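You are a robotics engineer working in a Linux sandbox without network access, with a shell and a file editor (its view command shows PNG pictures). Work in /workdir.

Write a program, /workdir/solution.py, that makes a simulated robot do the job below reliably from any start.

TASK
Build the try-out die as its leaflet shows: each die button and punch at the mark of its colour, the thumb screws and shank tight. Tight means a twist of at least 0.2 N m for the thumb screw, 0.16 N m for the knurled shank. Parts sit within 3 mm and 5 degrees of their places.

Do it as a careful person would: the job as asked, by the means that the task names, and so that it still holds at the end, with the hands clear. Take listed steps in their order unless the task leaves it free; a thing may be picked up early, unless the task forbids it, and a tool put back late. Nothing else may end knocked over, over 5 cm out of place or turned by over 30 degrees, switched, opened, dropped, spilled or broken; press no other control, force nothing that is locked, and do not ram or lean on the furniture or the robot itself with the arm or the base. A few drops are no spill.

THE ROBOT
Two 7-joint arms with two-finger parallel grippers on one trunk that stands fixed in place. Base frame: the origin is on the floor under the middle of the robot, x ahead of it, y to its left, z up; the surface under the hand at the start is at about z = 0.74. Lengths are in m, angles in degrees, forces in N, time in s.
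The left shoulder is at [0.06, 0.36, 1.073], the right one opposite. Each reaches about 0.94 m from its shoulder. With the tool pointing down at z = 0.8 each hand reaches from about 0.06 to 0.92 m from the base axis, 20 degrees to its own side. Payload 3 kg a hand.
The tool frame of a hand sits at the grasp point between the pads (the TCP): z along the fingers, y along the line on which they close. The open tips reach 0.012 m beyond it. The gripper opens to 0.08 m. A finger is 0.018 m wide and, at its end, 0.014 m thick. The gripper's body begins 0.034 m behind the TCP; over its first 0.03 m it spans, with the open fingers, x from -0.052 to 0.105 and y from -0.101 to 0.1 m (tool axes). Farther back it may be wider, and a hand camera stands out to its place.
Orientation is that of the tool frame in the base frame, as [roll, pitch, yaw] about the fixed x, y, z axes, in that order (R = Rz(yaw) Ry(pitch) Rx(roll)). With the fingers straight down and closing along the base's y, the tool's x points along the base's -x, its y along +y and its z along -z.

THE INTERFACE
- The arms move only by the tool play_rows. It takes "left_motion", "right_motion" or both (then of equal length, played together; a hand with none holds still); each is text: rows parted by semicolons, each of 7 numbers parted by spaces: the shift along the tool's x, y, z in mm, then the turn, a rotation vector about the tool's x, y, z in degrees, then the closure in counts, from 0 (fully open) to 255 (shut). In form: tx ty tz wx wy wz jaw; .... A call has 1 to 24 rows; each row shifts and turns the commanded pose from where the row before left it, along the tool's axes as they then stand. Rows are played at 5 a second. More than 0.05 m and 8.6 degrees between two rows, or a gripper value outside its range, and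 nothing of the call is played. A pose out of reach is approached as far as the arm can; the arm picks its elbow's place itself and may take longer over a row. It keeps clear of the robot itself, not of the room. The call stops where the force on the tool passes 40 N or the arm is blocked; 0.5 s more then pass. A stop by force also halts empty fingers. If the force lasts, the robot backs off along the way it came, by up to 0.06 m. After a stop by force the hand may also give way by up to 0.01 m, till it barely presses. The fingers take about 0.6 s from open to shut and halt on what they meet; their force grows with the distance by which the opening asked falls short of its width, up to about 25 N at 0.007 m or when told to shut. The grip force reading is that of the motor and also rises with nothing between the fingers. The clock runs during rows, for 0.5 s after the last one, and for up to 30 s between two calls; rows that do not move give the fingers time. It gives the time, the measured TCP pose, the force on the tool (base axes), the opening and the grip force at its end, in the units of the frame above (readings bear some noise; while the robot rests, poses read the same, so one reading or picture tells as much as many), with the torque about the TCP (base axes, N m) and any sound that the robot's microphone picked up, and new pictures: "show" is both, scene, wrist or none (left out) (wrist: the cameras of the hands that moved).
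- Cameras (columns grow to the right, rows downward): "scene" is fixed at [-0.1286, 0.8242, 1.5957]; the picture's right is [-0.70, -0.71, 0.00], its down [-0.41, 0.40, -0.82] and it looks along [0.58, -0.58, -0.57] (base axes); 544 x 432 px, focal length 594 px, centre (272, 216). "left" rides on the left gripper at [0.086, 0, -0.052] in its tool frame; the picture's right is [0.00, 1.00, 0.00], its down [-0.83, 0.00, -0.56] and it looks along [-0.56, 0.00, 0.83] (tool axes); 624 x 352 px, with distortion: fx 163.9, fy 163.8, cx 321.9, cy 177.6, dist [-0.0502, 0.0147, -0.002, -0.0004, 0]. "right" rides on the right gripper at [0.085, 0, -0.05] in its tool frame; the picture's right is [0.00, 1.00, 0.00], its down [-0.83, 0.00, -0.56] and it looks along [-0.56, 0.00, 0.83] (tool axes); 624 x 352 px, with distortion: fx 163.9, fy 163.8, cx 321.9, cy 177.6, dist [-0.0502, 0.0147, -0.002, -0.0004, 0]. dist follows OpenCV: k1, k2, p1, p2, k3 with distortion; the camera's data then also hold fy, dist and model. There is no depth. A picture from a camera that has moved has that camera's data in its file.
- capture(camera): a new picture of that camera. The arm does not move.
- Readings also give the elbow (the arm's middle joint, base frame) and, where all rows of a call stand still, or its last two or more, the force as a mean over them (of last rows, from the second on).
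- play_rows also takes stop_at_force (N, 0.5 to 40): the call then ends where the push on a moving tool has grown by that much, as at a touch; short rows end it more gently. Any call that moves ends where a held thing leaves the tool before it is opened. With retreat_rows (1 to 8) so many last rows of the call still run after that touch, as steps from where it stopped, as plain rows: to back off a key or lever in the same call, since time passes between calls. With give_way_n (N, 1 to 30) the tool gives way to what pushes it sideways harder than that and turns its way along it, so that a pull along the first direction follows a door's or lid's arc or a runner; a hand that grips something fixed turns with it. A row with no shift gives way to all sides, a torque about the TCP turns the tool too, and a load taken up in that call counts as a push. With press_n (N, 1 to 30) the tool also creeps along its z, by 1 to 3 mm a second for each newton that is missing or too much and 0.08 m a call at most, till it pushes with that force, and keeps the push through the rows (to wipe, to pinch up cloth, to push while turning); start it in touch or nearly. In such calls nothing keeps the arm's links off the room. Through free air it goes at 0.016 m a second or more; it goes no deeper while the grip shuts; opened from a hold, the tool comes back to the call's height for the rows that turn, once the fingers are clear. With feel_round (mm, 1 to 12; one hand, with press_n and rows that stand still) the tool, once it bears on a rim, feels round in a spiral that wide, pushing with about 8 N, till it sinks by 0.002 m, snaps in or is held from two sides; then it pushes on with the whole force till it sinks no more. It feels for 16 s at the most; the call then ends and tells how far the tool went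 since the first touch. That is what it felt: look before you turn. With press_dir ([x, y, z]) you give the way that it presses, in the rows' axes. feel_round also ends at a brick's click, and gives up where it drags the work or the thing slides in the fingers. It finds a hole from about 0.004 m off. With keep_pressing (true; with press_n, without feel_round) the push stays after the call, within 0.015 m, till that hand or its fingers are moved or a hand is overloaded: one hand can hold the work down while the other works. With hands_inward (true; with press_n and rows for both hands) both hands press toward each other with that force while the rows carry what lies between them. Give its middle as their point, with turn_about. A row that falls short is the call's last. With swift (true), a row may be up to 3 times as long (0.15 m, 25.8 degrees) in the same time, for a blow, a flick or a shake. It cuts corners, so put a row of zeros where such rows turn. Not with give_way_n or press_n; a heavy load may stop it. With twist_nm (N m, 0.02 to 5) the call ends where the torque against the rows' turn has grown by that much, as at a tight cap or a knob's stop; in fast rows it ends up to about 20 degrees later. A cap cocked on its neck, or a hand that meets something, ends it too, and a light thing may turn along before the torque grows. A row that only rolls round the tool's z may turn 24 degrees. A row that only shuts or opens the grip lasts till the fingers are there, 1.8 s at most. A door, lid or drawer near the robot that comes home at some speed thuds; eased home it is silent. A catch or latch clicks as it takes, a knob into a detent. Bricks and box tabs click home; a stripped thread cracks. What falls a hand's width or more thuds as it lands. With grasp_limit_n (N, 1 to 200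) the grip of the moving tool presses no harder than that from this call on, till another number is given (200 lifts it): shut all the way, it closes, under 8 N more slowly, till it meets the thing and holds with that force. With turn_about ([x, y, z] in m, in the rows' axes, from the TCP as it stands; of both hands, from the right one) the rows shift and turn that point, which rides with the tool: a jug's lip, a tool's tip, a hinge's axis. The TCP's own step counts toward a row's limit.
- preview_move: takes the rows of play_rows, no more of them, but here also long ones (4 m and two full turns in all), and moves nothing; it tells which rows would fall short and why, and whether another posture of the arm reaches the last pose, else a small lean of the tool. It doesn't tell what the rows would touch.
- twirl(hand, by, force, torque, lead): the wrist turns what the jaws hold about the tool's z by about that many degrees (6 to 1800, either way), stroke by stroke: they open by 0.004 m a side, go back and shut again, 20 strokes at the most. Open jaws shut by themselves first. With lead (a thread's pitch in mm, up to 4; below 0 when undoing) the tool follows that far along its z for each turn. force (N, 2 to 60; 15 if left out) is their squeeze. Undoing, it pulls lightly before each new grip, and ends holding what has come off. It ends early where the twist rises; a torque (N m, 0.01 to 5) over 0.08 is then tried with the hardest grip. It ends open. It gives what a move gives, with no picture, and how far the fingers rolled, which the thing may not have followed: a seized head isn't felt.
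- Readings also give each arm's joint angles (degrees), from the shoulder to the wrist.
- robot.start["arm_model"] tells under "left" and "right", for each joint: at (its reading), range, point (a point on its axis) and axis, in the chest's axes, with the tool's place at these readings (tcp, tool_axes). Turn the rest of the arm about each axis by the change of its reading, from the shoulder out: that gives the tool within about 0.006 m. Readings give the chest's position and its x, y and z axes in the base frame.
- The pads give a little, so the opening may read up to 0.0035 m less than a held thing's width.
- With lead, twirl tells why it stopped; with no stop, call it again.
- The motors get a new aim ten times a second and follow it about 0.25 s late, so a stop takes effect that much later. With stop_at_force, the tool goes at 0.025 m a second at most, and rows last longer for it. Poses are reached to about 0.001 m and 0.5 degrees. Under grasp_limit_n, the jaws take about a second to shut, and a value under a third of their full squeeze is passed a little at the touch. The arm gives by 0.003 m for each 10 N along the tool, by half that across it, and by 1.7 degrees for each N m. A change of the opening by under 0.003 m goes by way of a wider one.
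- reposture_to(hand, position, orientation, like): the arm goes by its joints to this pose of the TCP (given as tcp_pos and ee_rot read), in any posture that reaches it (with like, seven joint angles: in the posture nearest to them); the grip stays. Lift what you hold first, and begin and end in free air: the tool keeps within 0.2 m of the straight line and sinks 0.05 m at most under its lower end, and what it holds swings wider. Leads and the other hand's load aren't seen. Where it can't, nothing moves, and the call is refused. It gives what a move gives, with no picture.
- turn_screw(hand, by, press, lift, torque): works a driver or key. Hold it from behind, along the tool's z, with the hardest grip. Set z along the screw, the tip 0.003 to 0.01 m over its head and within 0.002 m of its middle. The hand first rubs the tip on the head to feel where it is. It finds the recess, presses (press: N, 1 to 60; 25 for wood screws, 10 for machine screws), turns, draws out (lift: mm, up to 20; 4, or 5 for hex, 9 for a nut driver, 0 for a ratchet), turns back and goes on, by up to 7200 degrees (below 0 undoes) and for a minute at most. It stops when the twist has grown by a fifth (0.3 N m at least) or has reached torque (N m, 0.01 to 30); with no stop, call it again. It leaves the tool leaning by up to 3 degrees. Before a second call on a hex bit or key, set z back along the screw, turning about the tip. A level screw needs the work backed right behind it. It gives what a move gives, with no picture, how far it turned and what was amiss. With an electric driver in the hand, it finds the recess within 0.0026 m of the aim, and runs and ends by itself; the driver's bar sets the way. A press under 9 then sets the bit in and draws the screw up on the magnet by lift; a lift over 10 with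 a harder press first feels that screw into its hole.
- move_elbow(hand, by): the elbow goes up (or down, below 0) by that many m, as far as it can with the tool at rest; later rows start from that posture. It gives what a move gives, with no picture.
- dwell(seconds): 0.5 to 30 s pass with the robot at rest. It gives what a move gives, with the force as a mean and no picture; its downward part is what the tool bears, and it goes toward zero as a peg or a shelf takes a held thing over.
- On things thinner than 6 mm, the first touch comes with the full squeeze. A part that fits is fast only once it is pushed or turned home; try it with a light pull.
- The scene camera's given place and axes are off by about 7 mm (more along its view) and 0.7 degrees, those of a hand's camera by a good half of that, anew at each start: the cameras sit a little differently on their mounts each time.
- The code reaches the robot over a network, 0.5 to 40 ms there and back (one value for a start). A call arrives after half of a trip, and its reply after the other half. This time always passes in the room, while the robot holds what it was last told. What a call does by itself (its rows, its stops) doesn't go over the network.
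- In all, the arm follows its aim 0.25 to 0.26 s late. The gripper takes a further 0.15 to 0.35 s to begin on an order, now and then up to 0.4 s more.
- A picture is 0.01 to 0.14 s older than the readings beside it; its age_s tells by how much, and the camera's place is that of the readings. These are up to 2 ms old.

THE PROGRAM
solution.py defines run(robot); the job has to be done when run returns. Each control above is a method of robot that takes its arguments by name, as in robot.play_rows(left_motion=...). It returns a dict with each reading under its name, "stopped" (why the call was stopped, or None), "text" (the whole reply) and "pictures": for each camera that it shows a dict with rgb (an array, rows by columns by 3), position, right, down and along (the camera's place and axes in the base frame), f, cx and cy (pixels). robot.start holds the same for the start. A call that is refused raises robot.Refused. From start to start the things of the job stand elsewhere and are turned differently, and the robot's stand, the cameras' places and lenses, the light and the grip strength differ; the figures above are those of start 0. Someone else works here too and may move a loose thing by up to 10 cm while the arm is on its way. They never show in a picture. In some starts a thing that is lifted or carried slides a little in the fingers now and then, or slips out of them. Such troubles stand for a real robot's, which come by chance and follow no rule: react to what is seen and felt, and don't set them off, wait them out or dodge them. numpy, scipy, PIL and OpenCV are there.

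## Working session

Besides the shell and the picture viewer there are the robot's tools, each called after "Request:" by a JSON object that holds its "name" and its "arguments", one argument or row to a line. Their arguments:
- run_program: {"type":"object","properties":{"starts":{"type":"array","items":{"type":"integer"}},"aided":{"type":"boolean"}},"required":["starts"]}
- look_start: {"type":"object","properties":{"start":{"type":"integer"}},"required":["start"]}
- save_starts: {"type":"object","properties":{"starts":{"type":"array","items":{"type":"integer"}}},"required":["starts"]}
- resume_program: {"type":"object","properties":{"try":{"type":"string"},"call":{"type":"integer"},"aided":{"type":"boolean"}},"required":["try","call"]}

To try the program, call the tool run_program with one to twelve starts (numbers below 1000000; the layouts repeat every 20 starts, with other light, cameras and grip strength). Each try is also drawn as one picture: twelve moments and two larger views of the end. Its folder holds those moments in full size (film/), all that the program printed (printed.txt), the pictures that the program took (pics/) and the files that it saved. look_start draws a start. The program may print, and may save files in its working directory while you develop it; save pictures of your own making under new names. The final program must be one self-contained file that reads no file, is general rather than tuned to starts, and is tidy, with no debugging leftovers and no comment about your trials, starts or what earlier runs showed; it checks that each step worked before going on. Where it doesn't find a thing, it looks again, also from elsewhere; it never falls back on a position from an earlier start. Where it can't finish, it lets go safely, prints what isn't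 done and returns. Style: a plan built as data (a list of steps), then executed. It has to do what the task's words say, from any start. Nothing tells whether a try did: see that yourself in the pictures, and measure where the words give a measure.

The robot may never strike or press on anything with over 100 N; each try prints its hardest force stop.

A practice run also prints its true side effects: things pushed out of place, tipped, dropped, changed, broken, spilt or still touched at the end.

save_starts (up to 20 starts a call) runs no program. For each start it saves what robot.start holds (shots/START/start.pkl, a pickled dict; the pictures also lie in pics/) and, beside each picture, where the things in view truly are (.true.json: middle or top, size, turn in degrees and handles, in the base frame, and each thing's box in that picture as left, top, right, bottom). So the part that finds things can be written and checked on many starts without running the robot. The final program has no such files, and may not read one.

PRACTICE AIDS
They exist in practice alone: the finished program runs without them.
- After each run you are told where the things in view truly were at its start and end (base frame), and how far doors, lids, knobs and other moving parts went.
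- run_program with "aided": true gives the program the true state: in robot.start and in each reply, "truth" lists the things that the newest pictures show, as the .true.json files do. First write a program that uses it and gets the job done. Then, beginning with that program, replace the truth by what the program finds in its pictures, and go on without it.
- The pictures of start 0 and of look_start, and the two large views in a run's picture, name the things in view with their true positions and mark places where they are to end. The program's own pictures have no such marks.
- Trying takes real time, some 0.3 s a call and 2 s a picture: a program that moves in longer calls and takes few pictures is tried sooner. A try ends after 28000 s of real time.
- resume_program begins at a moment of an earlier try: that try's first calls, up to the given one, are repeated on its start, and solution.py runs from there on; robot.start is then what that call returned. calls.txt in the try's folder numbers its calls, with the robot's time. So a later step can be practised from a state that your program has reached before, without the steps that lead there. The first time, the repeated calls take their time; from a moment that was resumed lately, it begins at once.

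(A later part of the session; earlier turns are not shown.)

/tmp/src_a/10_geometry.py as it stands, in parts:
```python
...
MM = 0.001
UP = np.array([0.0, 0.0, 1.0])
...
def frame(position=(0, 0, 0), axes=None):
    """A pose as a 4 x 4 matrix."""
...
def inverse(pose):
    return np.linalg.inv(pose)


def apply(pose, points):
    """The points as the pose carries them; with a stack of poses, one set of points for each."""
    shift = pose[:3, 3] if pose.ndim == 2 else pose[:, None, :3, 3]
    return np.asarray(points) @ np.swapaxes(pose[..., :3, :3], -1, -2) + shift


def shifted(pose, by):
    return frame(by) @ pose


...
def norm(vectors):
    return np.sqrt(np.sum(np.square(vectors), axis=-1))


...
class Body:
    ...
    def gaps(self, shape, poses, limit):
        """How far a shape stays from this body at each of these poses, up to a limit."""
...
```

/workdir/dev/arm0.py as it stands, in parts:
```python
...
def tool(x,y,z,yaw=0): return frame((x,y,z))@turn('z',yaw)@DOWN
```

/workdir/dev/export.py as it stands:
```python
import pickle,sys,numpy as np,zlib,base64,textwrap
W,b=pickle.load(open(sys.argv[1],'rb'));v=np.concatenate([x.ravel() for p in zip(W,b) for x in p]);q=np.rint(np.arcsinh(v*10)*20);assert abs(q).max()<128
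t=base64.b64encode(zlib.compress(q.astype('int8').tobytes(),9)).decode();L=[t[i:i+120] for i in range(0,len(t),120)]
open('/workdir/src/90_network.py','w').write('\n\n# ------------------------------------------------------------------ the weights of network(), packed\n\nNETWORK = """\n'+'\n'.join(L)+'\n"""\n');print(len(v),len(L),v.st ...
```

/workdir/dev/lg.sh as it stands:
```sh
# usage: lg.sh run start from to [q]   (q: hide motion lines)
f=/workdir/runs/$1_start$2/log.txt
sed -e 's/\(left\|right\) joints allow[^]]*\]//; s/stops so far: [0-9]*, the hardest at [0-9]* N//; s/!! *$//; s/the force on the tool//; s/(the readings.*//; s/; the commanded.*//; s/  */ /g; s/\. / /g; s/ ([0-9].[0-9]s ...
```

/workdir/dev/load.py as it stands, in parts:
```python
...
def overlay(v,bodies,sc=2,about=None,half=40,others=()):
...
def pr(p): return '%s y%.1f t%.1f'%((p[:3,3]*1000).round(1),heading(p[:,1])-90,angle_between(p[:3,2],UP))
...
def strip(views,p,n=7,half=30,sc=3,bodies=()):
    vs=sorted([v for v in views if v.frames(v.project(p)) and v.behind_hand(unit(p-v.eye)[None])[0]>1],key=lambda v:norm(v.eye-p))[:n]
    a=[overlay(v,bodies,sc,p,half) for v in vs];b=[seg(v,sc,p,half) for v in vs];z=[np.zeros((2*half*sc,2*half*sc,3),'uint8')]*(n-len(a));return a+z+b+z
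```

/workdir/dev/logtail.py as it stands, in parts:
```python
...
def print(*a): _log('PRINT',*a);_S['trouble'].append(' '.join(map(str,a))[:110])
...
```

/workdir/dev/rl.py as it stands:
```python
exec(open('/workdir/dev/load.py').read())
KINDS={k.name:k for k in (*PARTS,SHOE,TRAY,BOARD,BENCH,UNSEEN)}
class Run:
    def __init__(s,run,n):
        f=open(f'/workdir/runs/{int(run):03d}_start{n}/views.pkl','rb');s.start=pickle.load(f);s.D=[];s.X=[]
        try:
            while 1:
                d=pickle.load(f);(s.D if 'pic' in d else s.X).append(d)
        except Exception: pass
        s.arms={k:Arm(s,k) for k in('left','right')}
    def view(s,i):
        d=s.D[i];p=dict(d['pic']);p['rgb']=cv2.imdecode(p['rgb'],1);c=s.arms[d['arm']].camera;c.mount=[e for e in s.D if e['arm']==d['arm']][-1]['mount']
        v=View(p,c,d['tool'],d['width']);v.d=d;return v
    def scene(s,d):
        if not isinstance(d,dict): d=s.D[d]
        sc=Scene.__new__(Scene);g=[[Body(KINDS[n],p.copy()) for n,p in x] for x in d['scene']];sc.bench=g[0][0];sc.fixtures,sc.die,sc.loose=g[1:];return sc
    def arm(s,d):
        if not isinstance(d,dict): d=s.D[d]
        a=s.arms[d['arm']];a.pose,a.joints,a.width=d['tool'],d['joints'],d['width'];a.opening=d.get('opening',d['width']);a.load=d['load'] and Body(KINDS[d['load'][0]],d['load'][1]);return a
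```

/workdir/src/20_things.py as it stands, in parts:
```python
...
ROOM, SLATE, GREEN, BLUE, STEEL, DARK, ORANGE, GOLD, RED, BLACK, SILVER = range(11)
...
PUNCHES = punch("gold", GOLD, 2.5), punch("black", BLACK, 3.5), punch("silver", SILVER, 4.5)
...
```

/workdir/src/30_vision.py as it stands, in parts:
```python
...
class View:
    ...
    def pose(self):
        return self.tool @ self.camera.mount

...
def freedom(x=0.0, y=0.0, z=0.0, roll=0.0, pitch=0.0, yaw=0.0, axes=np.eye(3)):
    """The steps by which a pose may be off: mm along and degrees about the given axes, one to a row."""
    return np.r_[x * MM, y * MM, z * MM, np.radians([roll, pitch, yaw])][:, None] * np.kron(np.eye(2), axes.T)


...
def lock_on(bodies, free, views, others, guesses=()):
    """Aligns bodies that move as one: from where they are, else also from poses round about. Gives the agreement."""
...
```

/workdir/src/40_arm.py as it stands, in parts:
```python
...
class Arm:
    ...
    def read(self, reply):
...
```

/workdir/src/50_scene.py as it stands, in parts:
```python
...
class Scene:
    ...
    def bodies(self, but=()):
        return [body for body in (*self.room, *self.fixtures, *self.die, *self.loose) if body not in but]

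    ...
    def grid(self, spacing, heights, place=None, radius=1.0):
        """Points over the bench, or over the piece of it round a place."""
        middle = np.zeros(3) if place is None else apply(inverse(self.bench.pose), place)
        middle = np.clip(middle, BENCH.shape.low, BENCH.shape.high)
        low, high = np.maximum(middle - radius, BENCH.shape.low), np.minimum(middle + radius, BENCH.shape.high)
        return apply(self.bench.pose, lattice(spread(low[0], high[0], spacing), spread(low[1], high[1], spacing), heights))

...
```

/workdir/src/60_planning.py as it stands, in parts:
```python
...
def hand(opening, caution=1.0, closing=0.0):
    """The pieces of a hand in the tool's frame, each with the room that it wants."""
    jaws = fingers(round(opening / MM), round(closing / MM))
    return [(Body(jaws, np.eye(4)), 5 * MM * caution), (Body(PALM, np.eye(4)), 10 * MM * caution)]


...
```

```bash
cd /workdir; for d in runs/016_* runs/017_*; do echo $d $(stat -c '%w' $d | cut -c12-19) $(stat -c '%y' $d/log.txt | cut -c12-19) $(stat -c '%y' $d/film.png | cut -c12-19) $(ls -tr $d/pics | head -1 | xargs -I{} stat -c '%y' $d/pics/{} | cut -c12-19) $(ls $d/pics | wc -l) $(grep -c '\. view' $d/log.txt); done; sh dev/lg.sh 017 30 380 440 | tail -12; echo; sh dev/lg.sh 017 23 1380 1620 q | head -30; sh dev/lg.sh 017 23 595 609; sh dev/lg.sh 017 27 130 175
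```

```text
runs/016_start21 16:46:13 16:54:31 00:00:00 00:00:00 130 62
runs/016_start26 16:46:34 17:05:56 00:00:00 00:00:00 336 165
runs/016_start31 16:46:11 17:10:51 00:00:00 00:00:00 450 222
runs/016_start34 16:46:14 17:02:05 00:00:00 00:00:00 272 133
runs/016_start38 16:46:36 17:21:55 00:00:00 00:00:00 368 181
runs/016_start39 16:46:13 17:27:37 00:00:00 00:00:00 494 244
runs/017_start22 18:29:40 19:20:42 00:00:00 00:00:00 406 200
runs/017_start23 18:29:21 19:03:48 00:00:00 00:00:00 536 265
runs/017_start25 18:29:36 19:35:09 00:00:00 00:00:00 400 197
runs/017_start27 18:29:20 19:35:40 00:00:00 00:00:00 428 211
runs/017_start28 18:29:37 20:03:30 00:00:00 00:00:00 490 242
runs/017_start29 18:29:20 19:38:31 00:00:00 00:00:00 418 206
runs/017_start30 18:29:19 18:46:15 00:00:00 00:00:00 224 109
 415.9  play_ l 1 [ 359.3 395.8 1073.6] F [0.8, -0.1, -0.2] w 37.9 [ -8 -46 1 159 0 68 -8.]
 421.3  play_ r 24 [ 362.1 -394.1 1077 ] F [-0.3, -0.9, -0.9] w 80.1 [ 33 -55 -34 156 -28 76 20.]
 422.6  move_ r 1 by=0.04289861070191581 [ 362 -393.6 1078.3] F [0.5, 0.6, 0.4] w 80.1
 423.9  play_ r 4 stop_=10 [ 359 -397.8 1071.9] F [0.7, 0.1, 0.9] w 80.1
 430.2  play_ l 24 [764.3 43.3 889.5] F [-1.3, 0.4, 0.6] w 37.9 [ 15 45 8 86 31 34 -75.]
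 431.7  play_ l 5 [810 42.5 787.3] F [0.1, 0.4, -0.5] w 37.9 [ 15 65 8 65 28 36 -75.]
 432.7  view 52
 433.7  play_ l 1 stop_=10 [808.8 40.5 787.9] F [0.0, 0.9, 0.4] w 37.9
 435.7  play_ l 8 stop_=8 [809.6 40.9 768.5] F [-0.7, -0.3, 0.3] w 37.9 !! stopped in row 7 (left hand): changed by as much as was asked
 435.7 PRINT fit the brass collar: something is in the way of the fingers at the brass collar
 435.7 recover
 438.7  play_ l 11 [802.5 58.6 835.7] F [-0.3, -0.2, 0.4] w 37.9 [ 13 56 9 73 28 36 -76.]

1384.2 plan_transfer thumb screw [ 443.8 -530.1 751.7] y131.6 t88.6 err [ 0.4 -0 0.2] trueT 90 right cost 10.8 lean 15 hold [37 0 8.5] y180.0 t90.0 out [ 0 0 30.]
1384.2 plan_transfer thumb screw [ 443.8 -530.1 751.7] y131.6 t88.6 err [ 0.4 -0 0.2] trueT 90 right cost 14.2 lean 17 hold [-36.4 0 16.4] y180.0 t100.0 out [ 0 0 30.]
1384.2 plan_transfer thumb screw [ 443.8 -530.1 751.7] y131.6 t88.6 err [ 0.4 -0 0.2] trueT 90 right cost 11.8 lean 1 hold [ -0 -21 6.] y180.0 t90.0 out [ 0 0 30.]
1384.2 take thumb screw
1400.8 check_load thumb screw [ 445.2 -529.5 780.9] y-36.3 t88.0 err [ 0.8 0.7 -0.4] trueT 90 hold [36.4 -0 9 ] y-180.0 t90.8
1400.8 put thumb screw
1403.9  play_ r 24 [ 421.6 -510.4 819.2] F [-0.1, -0.8, -0.6] w 0.0 [ -9 10 -11 150 -17 31 -102.] !! stopped in row 11 (right hand): the held thing left the tool
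1403.9 PRINT fit the thumb screw: the thumb screw slipped out of the fingers
1403.9 recover
1440.1 plan_transfer thumb screw [ 456.6 -573.1 786.8] y-6.9 t178.6 err [ 1.1 11.7 5.8] trueT 114 BLOCKED
1440.1 plan_transfer thumb screw [ 456.6 -573.1 786.8] y-6.9 t178.6 err [ 1.1 11.7 5.8] trueT 114 BLOCKED
1440.1 plan_transfer thumb screw [ 456.6 -573.1 786.8] y-6.9 t178.6 err [ 1.1 11.7 5.8] trueT 114 BLOCKED
1440.1 plan_transfer thumb screw [ 456.6 -573.1 786.8] y-6.9 t178.6 err [ 1.1 11.7 5.8] trueT 114 BLOCKED
1440.1 plan_transfer thumb screw [ 456.6 -573.1 786.8] y-6.9 t178.6 err [ 1.1 11.7 5.8] trueT 114 BLOCKED
1440.1 plan_transfer thumb screw [ 456.6 -573.1 786.8] y-6.9 t178.6 err [ 1.1 11.7 5.8] trueT 114 BLOCKED
1440.1 plan_push 9.2 [ 436.5 -598.4 793.3] y133.3 t158.0 [49 80 0.]
1440.1 push thumb screw
1476.4 find_parts missing ['thumb screw']
1486.3 find_parts missing ['thumb screw']
1486.3 plan_transfer thumb screw [ 506 -398.1 751.9] y-2.2 t0.0 err [ 0 -0.1 -0.1] trueT 0 right cost 1.8 lean 20 hold [-12.7 0 37.8] y180.0 t160.0 out [ 0 0 30.]
1486.3 take thumb screw
1510.3 check_load thumb screw [ 504.8 -398.2 781.2] y-137.4 t1.2 err [-0.8 -1.1 -0.8] trueT 1 hold [-13.7 -0.2 37.5] y-179.9 t158.9
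1510.3 put thumb screw
1518.2 check_load thumb screw [ 300.2 -558.4 860.6] y-34.4 t0.6 err [ 1.3 -0.6 -0.4] trueT 1 hold [-13.5 -0.2 37.5] y-179.9 t159.3
1525.8 lower True
1529.2 holds True thumb screw [ 301.8 -558.2 828 ] y-34.3 t0.0 err [ 2.8 -0.2 -33 ] trueT 1 off [0 0 0.]
1540.0 went_down True thumb screw [ 301.7 -557.8 828 ] y-34.3 t0.0 err [-1.3 0.2 0 ] trueT 0
1540.0 STEP fit the thumb screw cpu 241
1540.0 overview
1616.9 find_parts missing ['thumb screw']
 595.4  move_ r 1 by=0.1049877831427164 [ 354.5 -597.7 824.4] F [0.2, 0.1, 0.4] w 80.2
 596.4  view 78
 596.4 find_die die shoe [ 275.6 -598.7 740 ] y54.3 t0.0 err [-0.4 -0.7 -0.5] trueT 0
 596.4 went_down True brass collar [ 319.9 -536.8 762 ] y144.4 t0.0 err [-0.1 -0.8 0 ] trueT 0
 596.4 STEP fit the guide plate cpu 136
 600.9  play_ r 19 [ 175.5 -783 843.7] F [-0.6, -0.4, -0.6] w 80.2 [-164 -99 92 142 97 96 -66.] !! right hand out of reach, approached as far as the arm can: row 11 (row 
 601.8  move_ r 1 by=0.3513124642785981 [ 175.1 -782.8 843.8] F [0.1, -0.5, 1.0] w 80.2 !! right hand out of reach, approached as far as the arm can: row 1
 602.7  play_ r 24 stop_=10 [ 175.1 -782.7 843.8] F [0.5, -0.6, 0.0] w 80.2 !! right hand out of reach, approached as far as the arm can: row 2 (row 2: joint 1, 2 at its 
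 603.4  play_ r 11 stop_=10 [ 175.4 -783.7 843.9] F [-0.1, -0.1, 0.0] w 80.2 !! right hand out of reach, approached as far as the arm can: row 1 (row 1: joint 1, 2 at its
 604.3  play_ r 24 stop_=10 [ 176.4 -783.6 843 ] F [-0.2, 0.6, -0.6] w 80.2 !! right hand out of reach, approached as far as the arm can: row 2 (row 2: joint 1, 2 at its 
 605.0  play_ r 11 stop_=10 [ 176.5 -784.5 843 ] F [0.6, 0.2, -0.2] w 80.2 !! right hand out of reach, approached as far as the arm can: row 1 (row 1: joint 1, 2 at its e
 605.9  play_ r 24 stop_=10 [ 177.4 -785.5 844.1] F [0.5, -0.3, 0.6] w 80.2 !! right hand out of reach, approached as far as the arm can: row 2 (row 2: joint 1, 2 at its 
 606.7  play_ r 11 stop_=10 [ 177.4 -785.5 844.1] F [-0.9, -0.2, 0.2] w 80.2 !! right hand out of reach, approached as far as the arm can: row 1 (row 1: joint 1, 2 at its
 607.6  play_ r 24 stop_=10 [ 178 -786.1 844.1] F [-0.9, 0.4, -0.3] w 80.2 !! right hand out of reach, approached as far as the arm can: row 2 (row 2: joint 1, 2 at its e
 608.3  play_ r 11 stop_=10 [ 178.7 -786 844 ] F [0.2, -0.4, 0.7] w 80.2 !! right hand out of reach, approached as far as the arm can: row 1 (row 1: joint 1, 2 at its end
 608.3 PRINT fit the guide plate: the right hand fell short
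 608.3 recover
 130.8  play_ l 5 [ 652 -116.2 873 ] F [0.3, 0.2, -0.1] w 79.4 [ 24 54 23 69 -21 61 33.]
 131.8  view 18
 131.8 lock_on die shoe 0.24
 131.8 find_die die shoe [622.7 -51 740 ] y-85.0 t0.0 err [-0.3 0 -0.5] trueT 0
 131.8 plan_drag (array([0.08, 0 , 0 ]), array([-0.03, 0 , 0 ]))
 137.4  play_ l 12 [ 629.2 -126.6 873.9] F [-0.2, 1.1, 0.2] w 79.4 [ 17 56 36 72 -33 63 -35.]
 138.6  move_ l 1 by=0.0208405001342169 [ 629.4 -126.5 874.1] F [0.1, 0.0, -0.6] w 79.4
 139.6  view 19
 139.6 find_die die shoe [622.8 -50.8 740 ] y-85.0 t0.0 err [-0.2 0.2 -0.5] trueT 0
 141.0  play_ l 1 [ 629.3 -126.5 874 ] F [0.0, -0.5, 0.0] w 30.5 [ 28 51 17 73 -16 59 -42.]
 143.9  play_ l 12 stop_=10 [ 628.1 -127 825.2] F [0.7, -0.1, -0.2] w 30.5
 145.0  play_ l 1 [ 628.8 -126.8 825.2] F [2.9, -1.0, -0.1] w 12.1 [ 29 55 16 73 -17 55 -42.]
 146.3  play_ l 4 [ 625.6 -126.8 825.5] F [0.6, -5.1, -12.1] w 12.1 [ 29 54 16 74 -17 54 -42.]
 148.0  play_ l 6 [ 612.5 -126.2 825.7] F [0.9, -3.7, -11.4] w 12.1 [ 29 52 17 77 -17 53 -40.]
 149.7  play_ l 6 [ 597.4 -126.1 826 ] F [-0.1, -0.5, -13.6] w 12.1 [ 29 50 17 82 -17 51 -39.]
 151.0  play_ l 4 [ 597.9 -126.3 825.7] F [-5.0, 2.1, 0.3] w 12.1 [ 29 50 17 81 -17 51 -39.]
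 152.6  play_ l 1 [ 597.8 -126.5 826.3] F [-0.1, 0.5, 0.7] w 30.0 [ 29 50 17 81 -17 51 -39.]
 154.9  play_ l 9 [ 598.6 -125.8 885.8] F [0.4, 0.3, -0.5] w 30.0 [ 28 45 18 82 -16 56 -40.]
 156.2  play_ l 1 [ 598.5 -125.8 885.7] F [-0.2, -0.6, -0.6] w 79.9 [ 28 45 18 82 -15 56 -40.]
 157.1  play_ l 1 [ 590.4 -120.6 871.2] F [0.1, 0.7, 0.2] w 79.9 [ 28 44 18 86 -16 53 -39.]
 158.1  view 20
 159.9  play_ l 5 [661.1 -69.9 869.5] F [0.0, 0.2, -0.4] w 79.9 [ 23 49 17 76 -15 57 -47.]
 160.9  view 21
 160.9 lock_on die shoe 0.27
 160.9 lock_on die shoe 0.37
 160.9 PRINT bring the die shoe within reach: the die shoe is not where it was
 160.9 recover
 164.8  play_ l 5 [ 611.4 -118.6 890.9] F [0.1, -0.1, 0.4] w 79.9 [ 29 45 15 80 -13 57 -27.]
 165.8  view 22
 167.6  play_ l 5 [661.3 -70.4 887.4] F [0.8, 0.1, 0.6] w 79.9 [ 23 47 17 77 -15 58 -47.]
 168.6  view 23
 168.6 find_die die shoe [604.5 -50.8 740 ] y-95.0 t0.0 err [-0.5 0.2 -0.5] trueT 0
 168.6 plan_drag None
 168.6 STEP fit the gold die button cpu 44
 173.2  play_ l 12 [538.6 173.9 802.5] F [0.5, 0.2, -0.2] w 79.9 [ 4 24 16 134 -16 23 -57.]
 174.2  view 24
```

```bash
cd /workdir; export OMP_NUM_THREADS=1; python dev/export.py data/e.net; (for n in 17_22 17_23 17_25_1200 17_27_1250 17_28 17_29_1220 17_30_500; do python dev/label.py $n; done > /tmp/lab.txt 2>&1 &) ; python - <<'E'
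import re,glob
for f in sorted(glob.glob('runs/01[67]*/log.txt')):
    o=[]
    for l in open(f):
        m=re.search(r'^ *([\d.]+) +\. play_ (\w).* w [\d.-]+ \[(.*?)\]',l)
        if m:
            j=[int(float(x)) for x in m[3].split()]
            if abs(j[2])>60: o.append((int(float(m[1])),m[2],j[:3]))
    print(f[5:17],len(o),o[::max(1,len(o)//(14 if '23' in f else 3))])
E
cat > /tmp/a.py <<'E'
exec(open('/workdir/dev/rl.py').read())
R=Run(17,30);v=R.view(52);sc=R.scene(52);print(pr(v.tool),v.tool[:3,:3],pr(sc.bench.pose));a=overlay(v,sc.room[1:2]+sc.loose)
T=frame((.8096,.0409,.7685),v.tool[:3,:3])
for b in sc.bodies():
    for piece,room in hand(.038):
        g=b.gaps(piece.shape,np.array([T,shifted(T,-UP*.011)]),.03)
        if g.min()<.02: print(b.kind.name,piece.kind.name,(g/MM).round(1))
R=Run(17,23);i=[i for i,d in enumerate(R.D) if d['t']>1441][0];V=[R.view(j) for j in range(i-3,i+3)]
cv2.imwrite('/tmp/a.png',np.vstack([a[:,:1200],grid(strip(V,np.array([.4555,-.585,.76]),6,50,2),6)]))
E
python /tmp/a.py
```

```text
34189 310 0.19695774
016_start21/ 0 []
016_start26/ 0 []
016_start31/ 0 []
016_start34/ 0 []
016_start38/ 0 []
016_start39/ 0 []
017_start22/ 0 []
017_start23/ 71 [(563, 'r', [-98, -6, 70]), (580, 'r', [-98, 11, 62]), (611, 'r', [-132, -82, 87]), (1552, 'r', [48, 24, -127]), (1584, 'r', [142, -54, -116]), (1606, 'r', [113, 11, -140]), (1630, 'r', [71, 20, -106]), (1659, 'r', [117, 10, -117]), (1690, 'r', [104, -74, -92]), (1711, 'r', [91, 3, -143]), (1738, 'r', [32, -18, -138]), (1765, 'r', [147, -59, -116]), (1787, 'r', [114, 6, -138]), (1811, 'r', [76, 16, -113]), (1837, 'r', [75, 18, -68])]
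017_start25/ 0 []
017_start27/ 0 []
017_start28/ 0 []
017_start29/ 0 []
017_start30/ 0 []
[810.4  42.5 788.1] y-71.4 t150.1 [[-0.28  0.95  0.16]
 [ 0.82  0.32 -0.47]
 [-0.5   0.   -0.87]] [ 726.5 -207.9  740. ] y0.1 t0.0
bench fingers [13.5  2.5]
bench hand [16.1  5.1]
leaflet fingers [15.2 15.2]
leaflet hand [12.2 12.2]
parts tray fingers [19.1 10.6]
parts tray hand [5.2 2.3]
gold punch hand [18.7 20.4]
thumb screw hand [25.4 18. ]
brass collar fingers [6.3 6.4]
die spring hand [17.7 17. ]
black punch hand [8.2 8.2]
```

View /tmp/a.png

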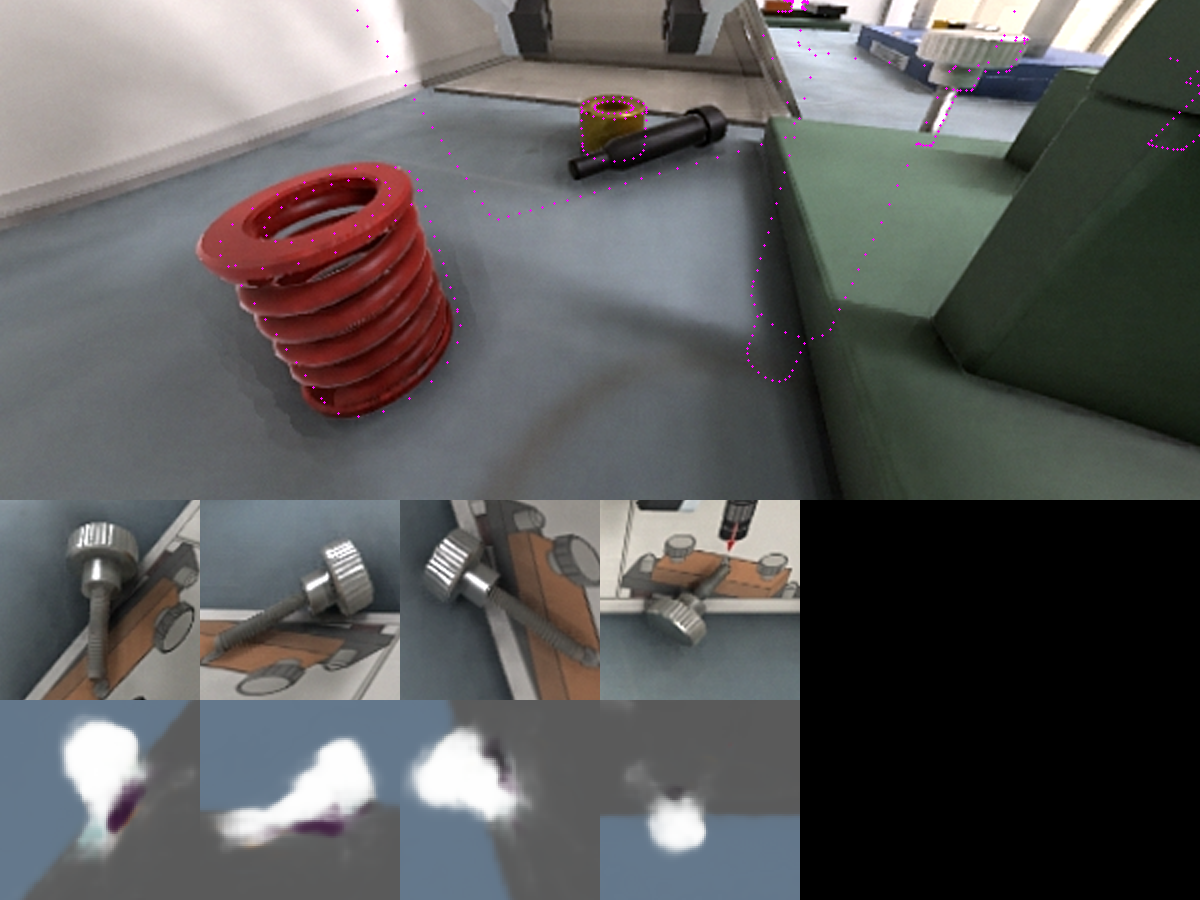

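```bash
cd /workdir; export OMP_NUM_THREADS=1; cat > dev/mv.py <<'E'
# things that moved while not in the hand (aided runs)
exec(open('/workdir/dev/rl.py').read())
for n in sys.argv[1:]:
    R=Run(*n.split('_'));last=None;o=[]
    for i,d in enumerate(R.D):
        T=[t for t in d['truth'] or [] if t['name'] in KINDS]
        if len(T)<14: continue
        if last:
            held={e['load'][0] for e in R.D[last[0]:i+1] if e['load']}
            for t in T:
                c=[s for s in last[1] if s['name']==t['name']]
                if c and t['name'] not in held and len(c)>=sum(s['name']==t['name'] for s in T):
                    s=min(c,key=lambda s:norm(np.subtract(s['centre'],t['centre'])));e=np.subtract(t['centre'],s['centre'])/MM
                    if norm(e)>3: o.append(f"v{i} t{d['t']:.0f} {t['name']} {e.round().astype(int)} T{s['tilt']}>{t['tilt']}")
        last=i,T
    print(n,' | '.join(o))
E
python dev/mv.py 17_22 17_23 17_25 17_27 17_28 17_29 17_30; sh dev/lg.sh 017 30 360 416 | cut -c1-150; sh dev/lg.sh 017 30 436 1030 q | grep -v BLOCKED | cut -c1-175| head -24
```

```text
17_22 v17 t125 die shoe [-5 68  0] T0>0 | v143 t1182 black punch [-1  0 -7] T5>0 | v177 t1766 thumb screw [ 0  0 -6] T0>0 | v185 t2019 thumb screw [ 0  0 -6] T0>0
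17_23 v27 t202 black die button [ 90 -26   0] T0>0 | v162 t1333 gold punch [-1 -1 22] T0>3 | v162 t1333 black punch [ 0  0 19] T0>3 | v162 t1333 silver punch [ 0 -1 19] T0>3 | v162 t1333 punch plate [ 0  0 20] T0>3 | v163 t1363 gold punch [  1   1 -22] T3>0 | v163 t1363 black punch [  0   1 -20] T3>0 | v163 t1363 silver punch [  0   1 -19] T3>0 | v163 t1363 punch plate [  0   0 -20] T3>0
17_25 v17 t126 die shoe [ 4 40  0] T0>0 | v19 t134 thumb screw [-37 -10  -9] T0>87
17_27 v17 t129 die shoe [  9 128   0] T0>0 | v20 t158 die shoe [-18   0   0] T0>0 | v66 t529 silver die button [ 2 -1 -2] T16>0
17_28 v17 t128 die shoe [-65 126   0] T0>0 | v20 t156 die shoe [15 12  0] T0>0 | v202 t2273 gold punch [ 1  0 20] T0>0 | v202 t2273 black punch [ 1  0 20] T0>0 | v202 t2273 silver punch [ 1  0 20] T0>0 | v202 t2273 punch plate [ 1  0 20] T0>0 | v203 t2287 gold punch [  0   0 -21] T0>0 | v203 t2287 black punch [ -1   0 -20] T0>0 | v203 t2287 silver punch [  0   0 -21] T0>0 | v203 t2287 punch plate [ -1   0 -20] T0>0 | v224 t2624 thumb screw [ 0  0 -6] T0>0 | v227 t2821 thumb screw [ 0  0 -6] T0>0
17_29 v17 t119 die shoe [27  7  0] T0>0 | v20 t156 die shoe [-7 28  0] T0>0 | v22 t165 die spring [-74 -28   0] T0>0
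17_30 v17 t137 die shoe [11 50  0] T0>0 | v20 t168 die shoe [-32 -14   0] T0>0 | v52 t433 black punch [ 33 -61 -23] T1>87
 361.4  play_ r 24 [632.3 38.1 869 ] F [0.5, -0.7, 0.2] w 14.7 [ 11 37 24 108 -19 20 -5.]
 366.7  play_ r 24 [ 607.4 -156.2 798.7] F [-0.6, -0.3, -0.7] w 14.6 [-32 49 49 115 -26 38 -86.]
 368.2  move_ r 1 by=0.05285620871099117 [ 607.2 -156.5 799 ] F [-0.2, 0.0, -0.8] w 14.6
 369.2  view 45
 369.2 check_load silver die button [ 605.2 -153.2 776.5] y114.3 t1.5 err [-0.7 1.5 -0.5] trueT 1 hold [ 4.1 0.1 22.1] y-179.5 t161.3
 369.2 confirm_die die shoe [ 601.9 -177.9 740 ] y84.8 t0.0 err [-0.1 0.1 -0.5] trueT 0
 371.1  play_ r 5 stop_=10 [ 605.9 -155.4 787.7] F [0.3, 0.2, -0.2] w 14.6
 371.9  play_ r 1 stop_=10 [ 606.2 -156.2 786.5] F [-0.4, -0.7, -0.3] w 14.6
 372.6  play_ r 1 stop_=10 [ 606.7 -156.2 787.6] F [-0.7, 0.4, -0.8] w 14.6
 373.5  play_ r 1 stop_=10 [ 605.6 -154.9 787.2] F [-0.3, -0.6, 0.9] w 14.6
 375.2  play_ r 6 give_=2 stop_=10 [ 605 -154.6 780.4] F [1.1, 2.5, 0.4] w 14.6
 375.2 lower True
 375.2 let_go
 376.3  play_ r 1 [ 604.9 -154.7 780.2] F [0.1, 0.4, -0.6] w 24.1 [ -1 37 19 116 12 33 -111.]
 378.1  play_ r 5 [ 607.4 -161.1 799.1] F [-0.2, -0.3, -0.3] w 24.1 [ -2 34 19 116 12 35 -111.]
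 378.1 holds True silver die button [ 604.2 -153 754 ] y114.8 t0.0 err [ -1.8 2 -23 ] trueT 1 off [0 0 0.]
 379.6  play_ r 1 [ 607.4 -161 799 ] F [0.0, 0.6, -0.2] w 80.1 [ -2 34 19 116 12 35 -111.]
 382.6  play_ r 11 [ 543.9 -118 819.7] F [-1.4, -0.5, -0.1] w 80.1 [ 8 25 17 128 -15 29 -113.]
 383.6  view 46
 385.2  play_ r 4 [554 -67.7 820.3] F [-0.4, -0.6, -0.4] w 80.1 [ 10 29 20 121 -19 32 -122.]
 386.2  view 47
 388.4  play_ r 7 [ 518.8 -202.3 821.1] F [-0.3, 0.7, -0.4] w 80.1 [ -4 19 21 140 -17 24 -134.]
 389.4  view 48
 389.4 find_die die shoe [ 601.9 -177.9 740 ] y84.7 t0.0 err [-0.1 0.1 -0.5] trueT 0
 389.4 went_down True silver die button [ 604 -153.1 754 ] y114.8 t0.0 err [ 0 -0.1 -0 ] trueT 0
 389.4 STEP fit the brass collar cpu 70
 394.6  play_ r 16 [740.7 37.6 830.4] F [1.1, 0.0, -0.1] w 80.1 [ 20 66 20 52 -21 65 -142.]
 395.6  view 49
 399.6  play_ r 15 [713.9 65.5 802.4] F [0.2, 0.3, 1.2] w 80.1 [ 27 65 10 57 -11 60 -83.]
 400.6  view 50
 406.7  play_ r 24 [752.9 54.3 813.5] F [0.1, 0.0, 3.5] w 80.1 [ 51 63 -26 70 4 35 53.]
 407.7  view 51
 407.7 plan_transfer brass collar [809.9 38.1 740 ] y18.5 t0.0 err [-0.1 0.1 -0 ] trueT 0 left cost 8.8 lean 30 hold [ 6 0 17.4] y180.0 t150.0 out [ 0
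 407.7 take brass collar
 415.9  play_ l 1 [ 359.3 395.8 1073.6] F [0.8, -0.1, -0.2] w 37.9 [ -8 -46 1 159 0 68 -8.]
 470.4 plan_transfer brass collar [810.6 37.3 740 ] y3.4 t0.0 err [-0.4 0.3 0 ] trueT 0 left cost 15.9 lean 30 hold [ 6 0 17.4] y180.0 t150.0 out [ 0 0 30.]
 470.4 plan_transfer brass collar [810.6 37.3 740 ] y3.4 t0.0 err [-0.4 0.3 0 ] trueT 0 left cost 15.8 lean 30 hold [ 6 0 15.4] y180.0 t150.0 out [ 0 0 30.]
 504.2 plan_push 20.4 [771.4 71.6 759.4] y95.1 t180.0 [19 -3 0.]
 504.2 push black punch
 550.2 find_parts missing ['black punch']
 550.2 plan_transfer brass collar [810.5 37.1 740.1] y-2.5 t0.0 err [-0.5 0.1 0.1] trueT 0 left cost 7.0 lean 30 hold [ 6 0 17.4] y180.0 t150.0 out [ 0 0 30.]
 550.2 take brass collar
 568.8  play_ l 9 stop_=8 [811 40.6 767.4] F [0.4, 0.2, 0.0] w 37.7 !! stopped in row 8 (left hand): changed by as much as was asked
 568.8 PRINT fit the brass collar: something is in the way of the fingers at the brass collar
 568.8 recover
 601.2 find_parts missing ['black punch']
 601.2 plan_transfer brass collar [811.5 36.8 740 ] y-2.5 t0.0 err [ 0.5 -0.2 0 ] trueT 0 left cost 7.0 lean 30 hold [ 6 0 17.4] y180.0 t150.0 out [ 0 0 30.]
 601.2 take brass collar
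 619.2  play_ l 9 stop_=8 [811.6 40.3 767.3] F [-0.4, 0.1, 0.5] w 38.0 !! stopped in row 8 (left hand): changed by as much as was asked
 619.2 PRINT fit the brass collar: something is in the way of the fingers at the brass collar
 619.2 recover
 654.8 plan_transfer brass collar [811.7 36.8 739.9] y45.0 t0.0 err [ 0.7 -0.2 -0.1] trueT 0 left cost 14.7 lean 30 hold [ 6 0 17.4] y180.0 t150.0 out [ 0 0 30.]
 654.8 plan_transfer brass collar [811.7 36.8 739.9] y45.0 t0.0 err [ 0.7 -0.2 -0.1] trueT 0 left cost 14.6 lean 30 hold [ 6 0 17.4] y180.0 t150.0 out [ 0 0 30.]
 682.5 plan_push 19.3 [772.3 71.4 760 ] y95.0 t180.0 [19 -3 0.]
 682.5 push black punch
 730.7 find_parts missing ['black punch']
 730.7 plan_transfer brass collar [811.5 36.9 740.2] y15.7 t0.0 err [ 0.5 -0.1 0.2] trueT 0 left cost 6.7 lean 30 hold [ 6 0 17.4] y180.0 t150.0 out [ 0 0 30.]
 730.7 take brass collar
 746.9  play_ l 8 stop_=8 [811.1 39.4 767.9] F [-0.5, -1.1, 0.5] w 37.8 !! stopped in row 8 (left hand): changed by as much as was asked
```

```bash
cd /workdir; export OMP_NUM_THREADS=1; cat > /tmp/a.py <<'E'
exec(open('/workdir/dev/rl.py').read())
def near(R,i):
    d=R.D[i];sc=R.scene(i);print(i,d['t'],pr(d['tool']))
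    for b in sc.bodies():
        for piece,room in hand(d['width']):
            g=b.gaps(piece.shape,d['tool'][None],.03)
            if g.min()<.025: print('  ',b.kind.name,piece.kind.name,(g/MM).round(1),(apply(inverse(d['tool']),b.sight)/MM).round())
R=Run(17,30)
for i in (49,50,51): near(R,i)
print([(b.kind.name,pr(b.pose)) for b in R.scene(51).loose if b.kind.colour==BLACK])
V=[R.view(j) for j in range(53,65)];print([t for t in R.D[60]['truth'] if t['name']=='black punch'])
for j in (56,59,62): print([(b.kind.name,pr(b.pose),b.pose[:3,2]) for b in R.scene(j).loose if b.kind is PUNCHES[1]])
a=grid(strip(V,np.array([.794,.046,.747]),7,50,2),7)
R=Run(17,27);V=[R.view(j) for j in range(46,52)];print([(i,t['tilt']) for i in range(42,68) for t in R.D[i]['truth'] if t['name']=='silver die button'][::2])
cv2.imwrite('/tmp/a.png',np.vstack([a,grid(strip(V,np.array([.602,-.076,.77]),7,25,4),7)]))
R=Run(17,25)
for i in (17,18,19): near(R,i)
E
python /tmp/a.py; grep -B16 "went_down.*silver die" runs/017_start27/log.txt | head -1 | awk '{print $1}' > /tmp/t; t=$(cat /tmp/t); sh dev/lg.sh 017 27 $(echo "$t-12"|bc) $(echo "$t+4"|bc)
```

```text
49 395.6 [740.7  37.5 830.3] y-180.0 t179.8
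   leaflet hand [21.3] [ 153.  245. -167.]
   walls and shelf hand [23.6] [-211.  196. -806.]
   parts tray fingers [17.8] [ -86. -101.   29.]
50 400.6 [713.8  65.5 802.2] y-240.0 t179.7
   leaflet hand [14.7] [ 325.  -18. -198.]
   parts tray fingers [9.2] [-92.  15.   2.]
51 407.7 [752.7  54.4 813.4] y-15.0 t154.8
   leaflet fingers [18.6] [-263. -216.  -82.]
   parts tray fingers [14.6] [111.  56. -38.]
[('knurled shank', '[680.8 127.6 751.9] y11.4 t0.0'), ('black punch', '[763.7 119.8 744.9] y85.2 t87.2')]
[{'name': 'black punch', 'centre': [0.794, 0.045, 0.746], 'size': [0.015, 0.015, 0.059], 'yaw': -39.0, 'tilt': 87, 'foot_top_z': [0.736, 0.757]}]
[('black punch', '[761.  107.3 739.8] y-267.4 t0.0', array([0., 0., 1.]))]
[('black punch', '[813.3  67.5 745. ] y-129.2 t87.3', array([-0.64, -0.77,  0.05]))]
[('black punch', '[828.2  64.8 744.4] y-129.4 t86.5', array([-0.64, -0.77,  0.06]))]
[(42, 0), (44, 0), (46, 1), (48, 16), (50, 16), (52, 16), (54, 16), (56, 16), (58, 16), (60, 16), (62, 16), (64, 16), (66, 0)]
17 125.6 [ 630.  -120.6  870.3] y-0.2 t179.8
   die shoe fingers [21.3] [18.  1. 31.]
18 128.5 [684.5 -48.  869.9] y-0.2 t179.8
19 134.0 [590.  204.8 805.9] y0.2 t179.9
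   parts tray fingers [22.5] [-65.  33.   5.]bash: bc: command not found
bash: bc: command not found
```

View /tmp/a.png

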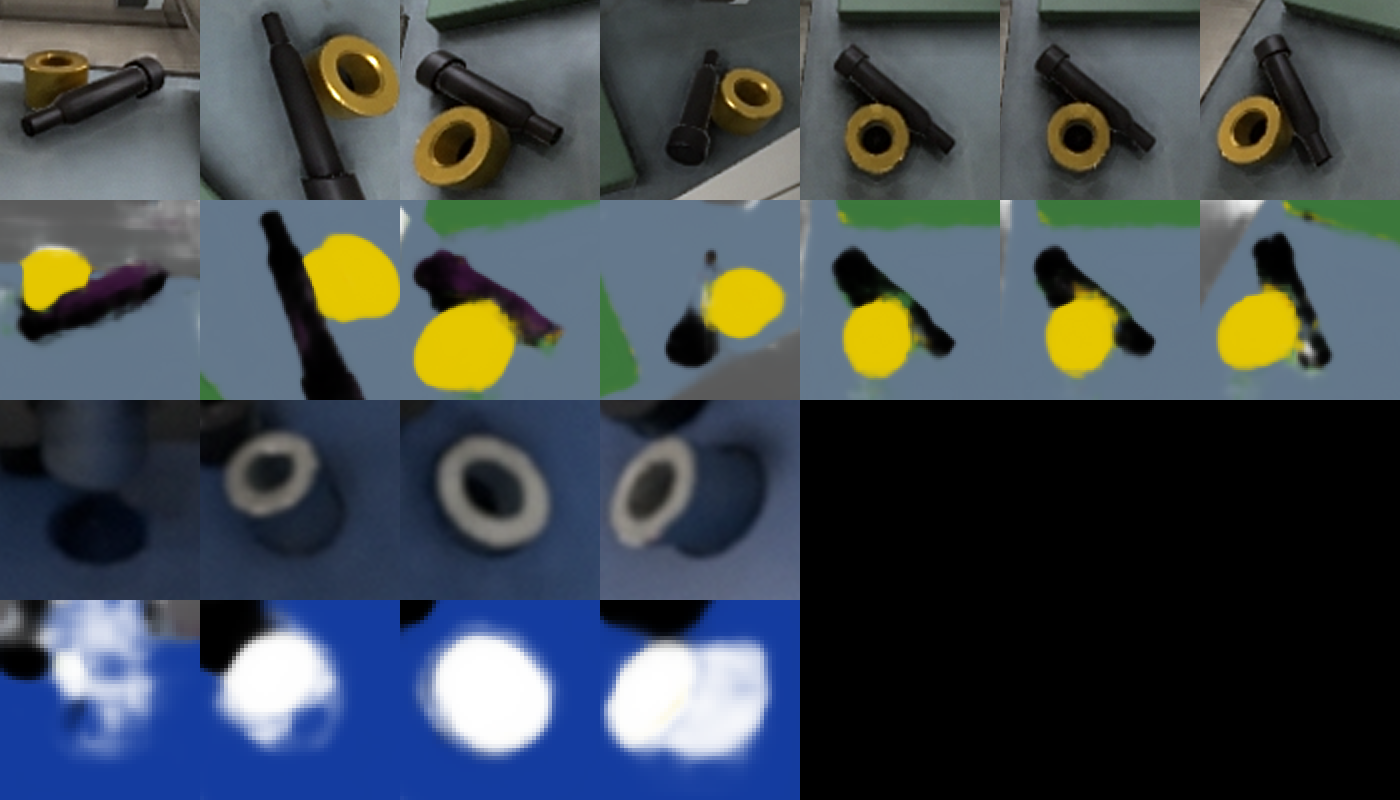

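```bash
cd /workdir; t=$(cut -d. -f1 /tmp/t); sh dev/lg.sh 017 27 $((t-6)) $((t+9)); echo; sh dev/lg.sh 017 22 1165 1182; cat /tmp/lab.txt; grep -c "feel_" runs/017*/log.txt; grep -h -B12 "feel_" runs/01[67]*/log.txt | grep check_load | awk '{print $3,$4}' | sort | uniq -c
```

```text
 346.0  view 47
 346.0 check_load silver die button [603.3 -74.3 777.1] y54.1 t0.4 err [0.3 1.6 0.1] trueT 1 hold [-1.8 0.1 18.6] y-179.9 t179.6
 346.0 confirm_die die shoe [605.2 -51.1 740 ] y-95.6 t0.0 err [ 0.2 -0.1 -0.5] trueT 0
 347.8  play_ l 5 stop_=10 [602.5 -78.7 783 ] F [0.2, 0.5, 0.3] w 14.8
 348.5  play_ l 1 stop_=10 [601.2 -76.7 783.9] F [-0.4, 0.5, -0.4] w 14.8
 349.4  play_ l 1 stop_=10 [601.9 -78.1 782.9] F [-0.1, 0.3, -0.8] w 14.8
 350.1  play_ l 1 stop_=10 [601.9 -78.6 784 ] F [0.7, 0.8, -0.4] w 14.8
 351.8  play_ l 6 give_=2 stop_=10 [602.5 -77.1 779.1] F [1.0, 2.3, 3.2] w 14.8

1165.7  play_ r 5 give_=2 stop_=10 [ 652.4 -211.6 842 ] F [1.1, 1.5, 8.6] w 40.0
1171.0  play_ r 5 press=8 feel_=4 [ 650.9 -213.3 842.4] F [2.0, 1.2, -2.2] w 40.0 !! the right tool went since the first touch: [-0.0017, -0.0016, 0.0005] stopped in row 
1172.5  play_ r 5 give_=2 stop_=10 [ 650.9 -213.4 842.1] F [0.0, 0.6, 3.1] w 40.0
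1177.0  play_ r 5 press=8 feel_=4 [ 652.5 -212.7 841.8] F [-2.3, -1.2, 1.6] w 40.0 !! the right tool went since the first touch: [0.0016, 0.0007, -0.0001] stopped in row 
1178.3  play_ r 4 give_=2 stop_=10 [ 652.6 -212.6 841.6] F [-4.6, -0.8, 6.0] w 40.0
1178.3 lower False
1180.4  play_ r 8 give_=2 [ 655.4 -211.6 859 ] F [-0.3, 0.5, -2.2] w 40.0
1181.2  play_ r 1 [ 653.2 -212.4 862.2] F [-1.4, -0.2, -1.8] w 40.0 [ -7 29 22 114 -17 40 -65.]
17_22 200 200
17_23 265 265
17_25_1200 197 144
17_27_1250 211 158
17_28 242 242
17_29_1220 206 153
17_30_500 109 59
runs/017_start22/log.txt:19
runs/017_start23/log.txt:11
runs/017_start25/log.txt:66
runs/017_start27/log.txt:62
runs/017_start28/log.txt:60
runs/017_start29/log.txt:61
runs/017_start30/log.txt:0
      5 brass collar
      5 guide plate
      1 knurled shank
      9 punch plate
      1 silver die
      4 silver punch
      2 thumb screw
     98 top plate
```

```bash
cd /workdir; sh dev/lg.sh 017 27 352 380 | head -8;  python - <<'E'
import re,glob,collections,numpy as np
E=collections.defaultdict(list)
for f in sorted(glob.glob('runs/017*/log.txt')):
    for l in open(f):
        if m:=re.search(r'check_load ([a-z ]+) \[.*err \[(.*?)\]',l): E[m[1]].append(np.array(m[2].split(),float))
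for k,v in E.items():
    h=np.hypot(*np.array(v).T[:2]);print(k,len(v),'xy %.1f max %.1f z %.1f'%(h.mean(),h.max(),np.abs(np.array(v)[:,2]).max()),end=' | ')
E
```

```text
 369.3  play_ l 5 press=8 feel_=4 [601.7 -75.8 774.4] F [8.1, -9.9, 4.4] w 14.8 !! the left tool went since the first touch: [-0.0006, 0.0009, 0.0]
 369.3 lower True
 369.3 let_go
 370.8  play_ l 1 [601.7 -75.9 774.4] F [0.8, -0.2, 0.4] w 25.0 [45 49 -7 90 8 41 87.]
 373.8  play_ l 11 [598.5 -71.2 838.3] F [-1.0, -0.3, 0.2] w 25.0 [46 42 -8 93 7 46 88.]
 373.8 holds True silver die button [602.7 -76 754 ] y54.4 t0.0 err [ -0.3 0 -23 ] trueT 1 off [0 0 0.]
 375.1  play_ l 1 [598.5 -71.2 838.3] F [-0.5, -0.5, 0.3] w 79.8 [46 42 -8 93 7 46 88.]
 376.0  play_ l 1 [617 -62.9 820.4] F [-0.5, -1.1, -0.7] w 79.8 [43 45 -6 90 6 46 79.]
gold die button 14 xy 0.7 max 1.2 z 1.1 | black die button 14 xy 0.7 max 1.6 z 1.4 | silver die button 14 xy 1.0 max 1.7 z 0.8 | brass collar 25 xy 1.1 max 2.0 z 1.4 | guide plate 12 xy 0.6 max 1.3 z 1.1 | die spring 26 xy 0.7 max 1.6 z 1.4 | punch plate 14 xy 0.7 max 1.7 z 7.3 | gold punch 12 xy 0.7 max 1.6 z 0.9 | black punch 12 xy 1.0 max 2.1 z 1.4 | silver punch 17 xy 0.9 max 2.6 z 4.1 | top plate 130 xy 0.7 max 1.4 z 1.1 | thumb screw 11 xy 1.2 max 2.2 z 1.2 | 
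```

```bash
cd /workdir; export OMP_NUM_THREADS=1; cat > /tmp/a.py <<'E'
exec(open('/workdir/dev/rl.py').read())
recognise=lambda rgb:(None,None)
A=[];C=[]
for r,s in [(17,n) for n in (22,23,25,27,28,29,30)]+[(16,n) for n in (26,31,38,39)]:
    R=Run(r,s);o=collections.defaultdict(list)
    for i,d in enumerate(R.D):
        if d['load'] and not R.D[i-1]['load']:
            b=R.arm(i).held;c=[np.array(t['centre']) for t in d['truth'] or [] if t['name']==b.kind.name]
            if not c: continue
            c=min(c,key=lambda c:norm(c-b.middle));e0=(b.middle-c)@d['tool'][:3,:3]/MM;v=R.view(i);p0=b.pose
            lock_on([b],freedom(1,.2,1,.3,2,.2,d['tool'][:3,:3]),[v],[]);e1=(b.middle-c)@d['tool'][:3,:3]/MM
            o[d['arm']].append(np.r_[e0,e1]);A.append((b.kind.name,np.r_[e0,e1]))
    print(s,*[f'{k[0]} {np.mean(v,0).round(1)} sd {np.std(v,0).round(1)}' for k,v in o.items()])
for k in dict(A): v=np.array([e for n,e in A if n==k]);print(k,v.mean(0).round(1),v.std(0).round(1))
v=np.array([e for n,e in A]);print(np.sqrt((v**2).mean(0)),np.abs(v).max(0))
E
python /tmp/a.py
```

```text
22 r [ 0.1 -0.1 -0.1 -0.2  0.1 -0.3] sd [0.2 0.2 0.4 0.2 0.2 0.4] l [-0.2  0.  -0.  -1.3  0.  -0.5] sd [0.4 0.3 0.2 0.4 0.2 0.5]
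23 r [-0.1  0.   0.2 -0.6  0.  -0.4] sd [0.5 0.3 0.3 0.6 0.3 1.2]
25 l [-0.3 -0.3  0.2 -1.  -0.1 -0.3] sd [1.2 0.3 0.3 0.7 0.3 0.4] r [ 0.  -0.1 -0.  -0.2  0.2 -0.3] sd [0.3 0.4 0.4 0.3 0.4 0.4]
27 l [-0.1  0.   0.1 -0.8  0.1 -0.5] sd [0.4 0.3 0.5 0.3 0.2 0.4] r [-0.2 -0.1  0.  -0.3  0.3 -0.3] sd [0.3 0.3 0.3 0.4 0.3 0.2]
28 r [ 0.1 -0.2 -0.2 -0.2  0.1 -0.5] sd [0.4 0.3 0.4 0.5 0.3 0.4] l [-0.3 -0.1 -0.1 -0.9  0.  -0.6] sd [0.5 0.3 0.9 0.6 0.3 0.8]
29 l [ 0.2  0.  -0.1 -0.5  0.1 -0.5] sd [0.4 0.5 0.4 0.4 0.4 0.3] r [-0.3  0.2 -0.1 -0.5  0.6 -0.2] sd [0.4 0.2 0.3 0.4 0.3 0.2]
30 r [-0.3  0.   0.4 -0.8  0.1  0.3] sd [0.1 0.2 0.3 0.  0.2 0.2] l [ 0.8 -0.5  0.1 -0.1 -0.4 -0.7] sd [0. 0. 0. 0. 0. 0.]
26 l [ 0.   0.1 -0.2 -0.8  0.2 -1.1] sd [0.4 0.3 0.6 0.6 0.3 0.6] r [-0.4 -0.3 -0.1 -0.4 -0.1 -0.4] sd [0.1 0.  0.1 0.1 0.  0.5]
31 l [-0.2 -0.2 -0.1 -0.9 -0.1 -0.9] sd [0.4 0.3 0.2 0.5 0.2 0.4] r [-0.1  0.1 -0.  -0.3  0.2 -0.3] sd [0.4 0.5 0.2 0.3 0.4 0.4]
38 l [-0.1  0.  -0.1 -0.8  0.1 -0.6] sd [0.6 0.3 0.6 0.9 0.3 0.6] r [ 0.1 -0.3 -0.1 -0.2 -0.  -0.2] sd [0.3 0.4 0.3 0.1 0.4 0.4]
39 l [-0.2 -0.1  0.1 -0.8  0.1 -0.5] sd [0.4 0.3 0.3 0.7 0.3 0.5] r [1.8 0.1 0.4 1.3 0.3 0.1] sd [3.7 0.2 0.6 3.3 0.2 0.4]
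gold die button [-0.  -0.1  0.  -0.9 -0.1 -0.4] [0.4 0.3 0.4 0.6 0.2 0.5]
black die button [ 0.1 -0.   0.  -0.5  0.1 -0.6] [0.4 0.3 0.3 0.3 0.3 0.4]
silver die button [ 0.1 -0.   0.  -0.8  0.  -0.4] [0.3 0.4 0.5 0.5 0.4 0.7]
brass collar [-0.  -0.1 -0.1 -1.  -0.1 -0.5] [0.4 0.3 0.4 0.6 0.3 0.5]
guide plate [ 0.9 -0.1  0.3  0.8  0.1 -0.2] [2.8 0.3 0.5 2.4 0.3 0.4]
die spring [-0.  -0.   0.2 -0.5  0.1 -0.6] [0.5 0.3 0.4 0.5 0.3 0.4]
punch plate [-0.2 -0.1 -0.3 -0.4  0.1 -1. ] [0.5 0.3 0.3 0.4 0.3 1.3]
gold punch [ 0.1  0.1 -0.1 -0.3  0.2 -0.7] [0.4 0.3 0.5 0.7 0.3 0.6]
black punch [-0.2 -0.1  0.1 -0.7  0.1 -0.3] [0.4 0.4 0.5 0.3 0.3 0.4]
silver punch [-0.5  0.  -0.3 -1.   0.1 -0.6] [1.2 0.5 1.  0.8 0.4 0.9]
top plate [-0.1 -0.   0.  -0.4  0.3 -0.2] [0.4 0.3 0.3 0.3 0.4 0.4]
thumb screw [-0.3  0.   0.2 -1.3  0.1 -0.2] [0.4 0.4 0.4 0.6 0.3 0.5]
[0.89 0.34 0.49 1.08 0.36 0.79] [9.16 0.8  2.9  8.   1.04 4.71]
```

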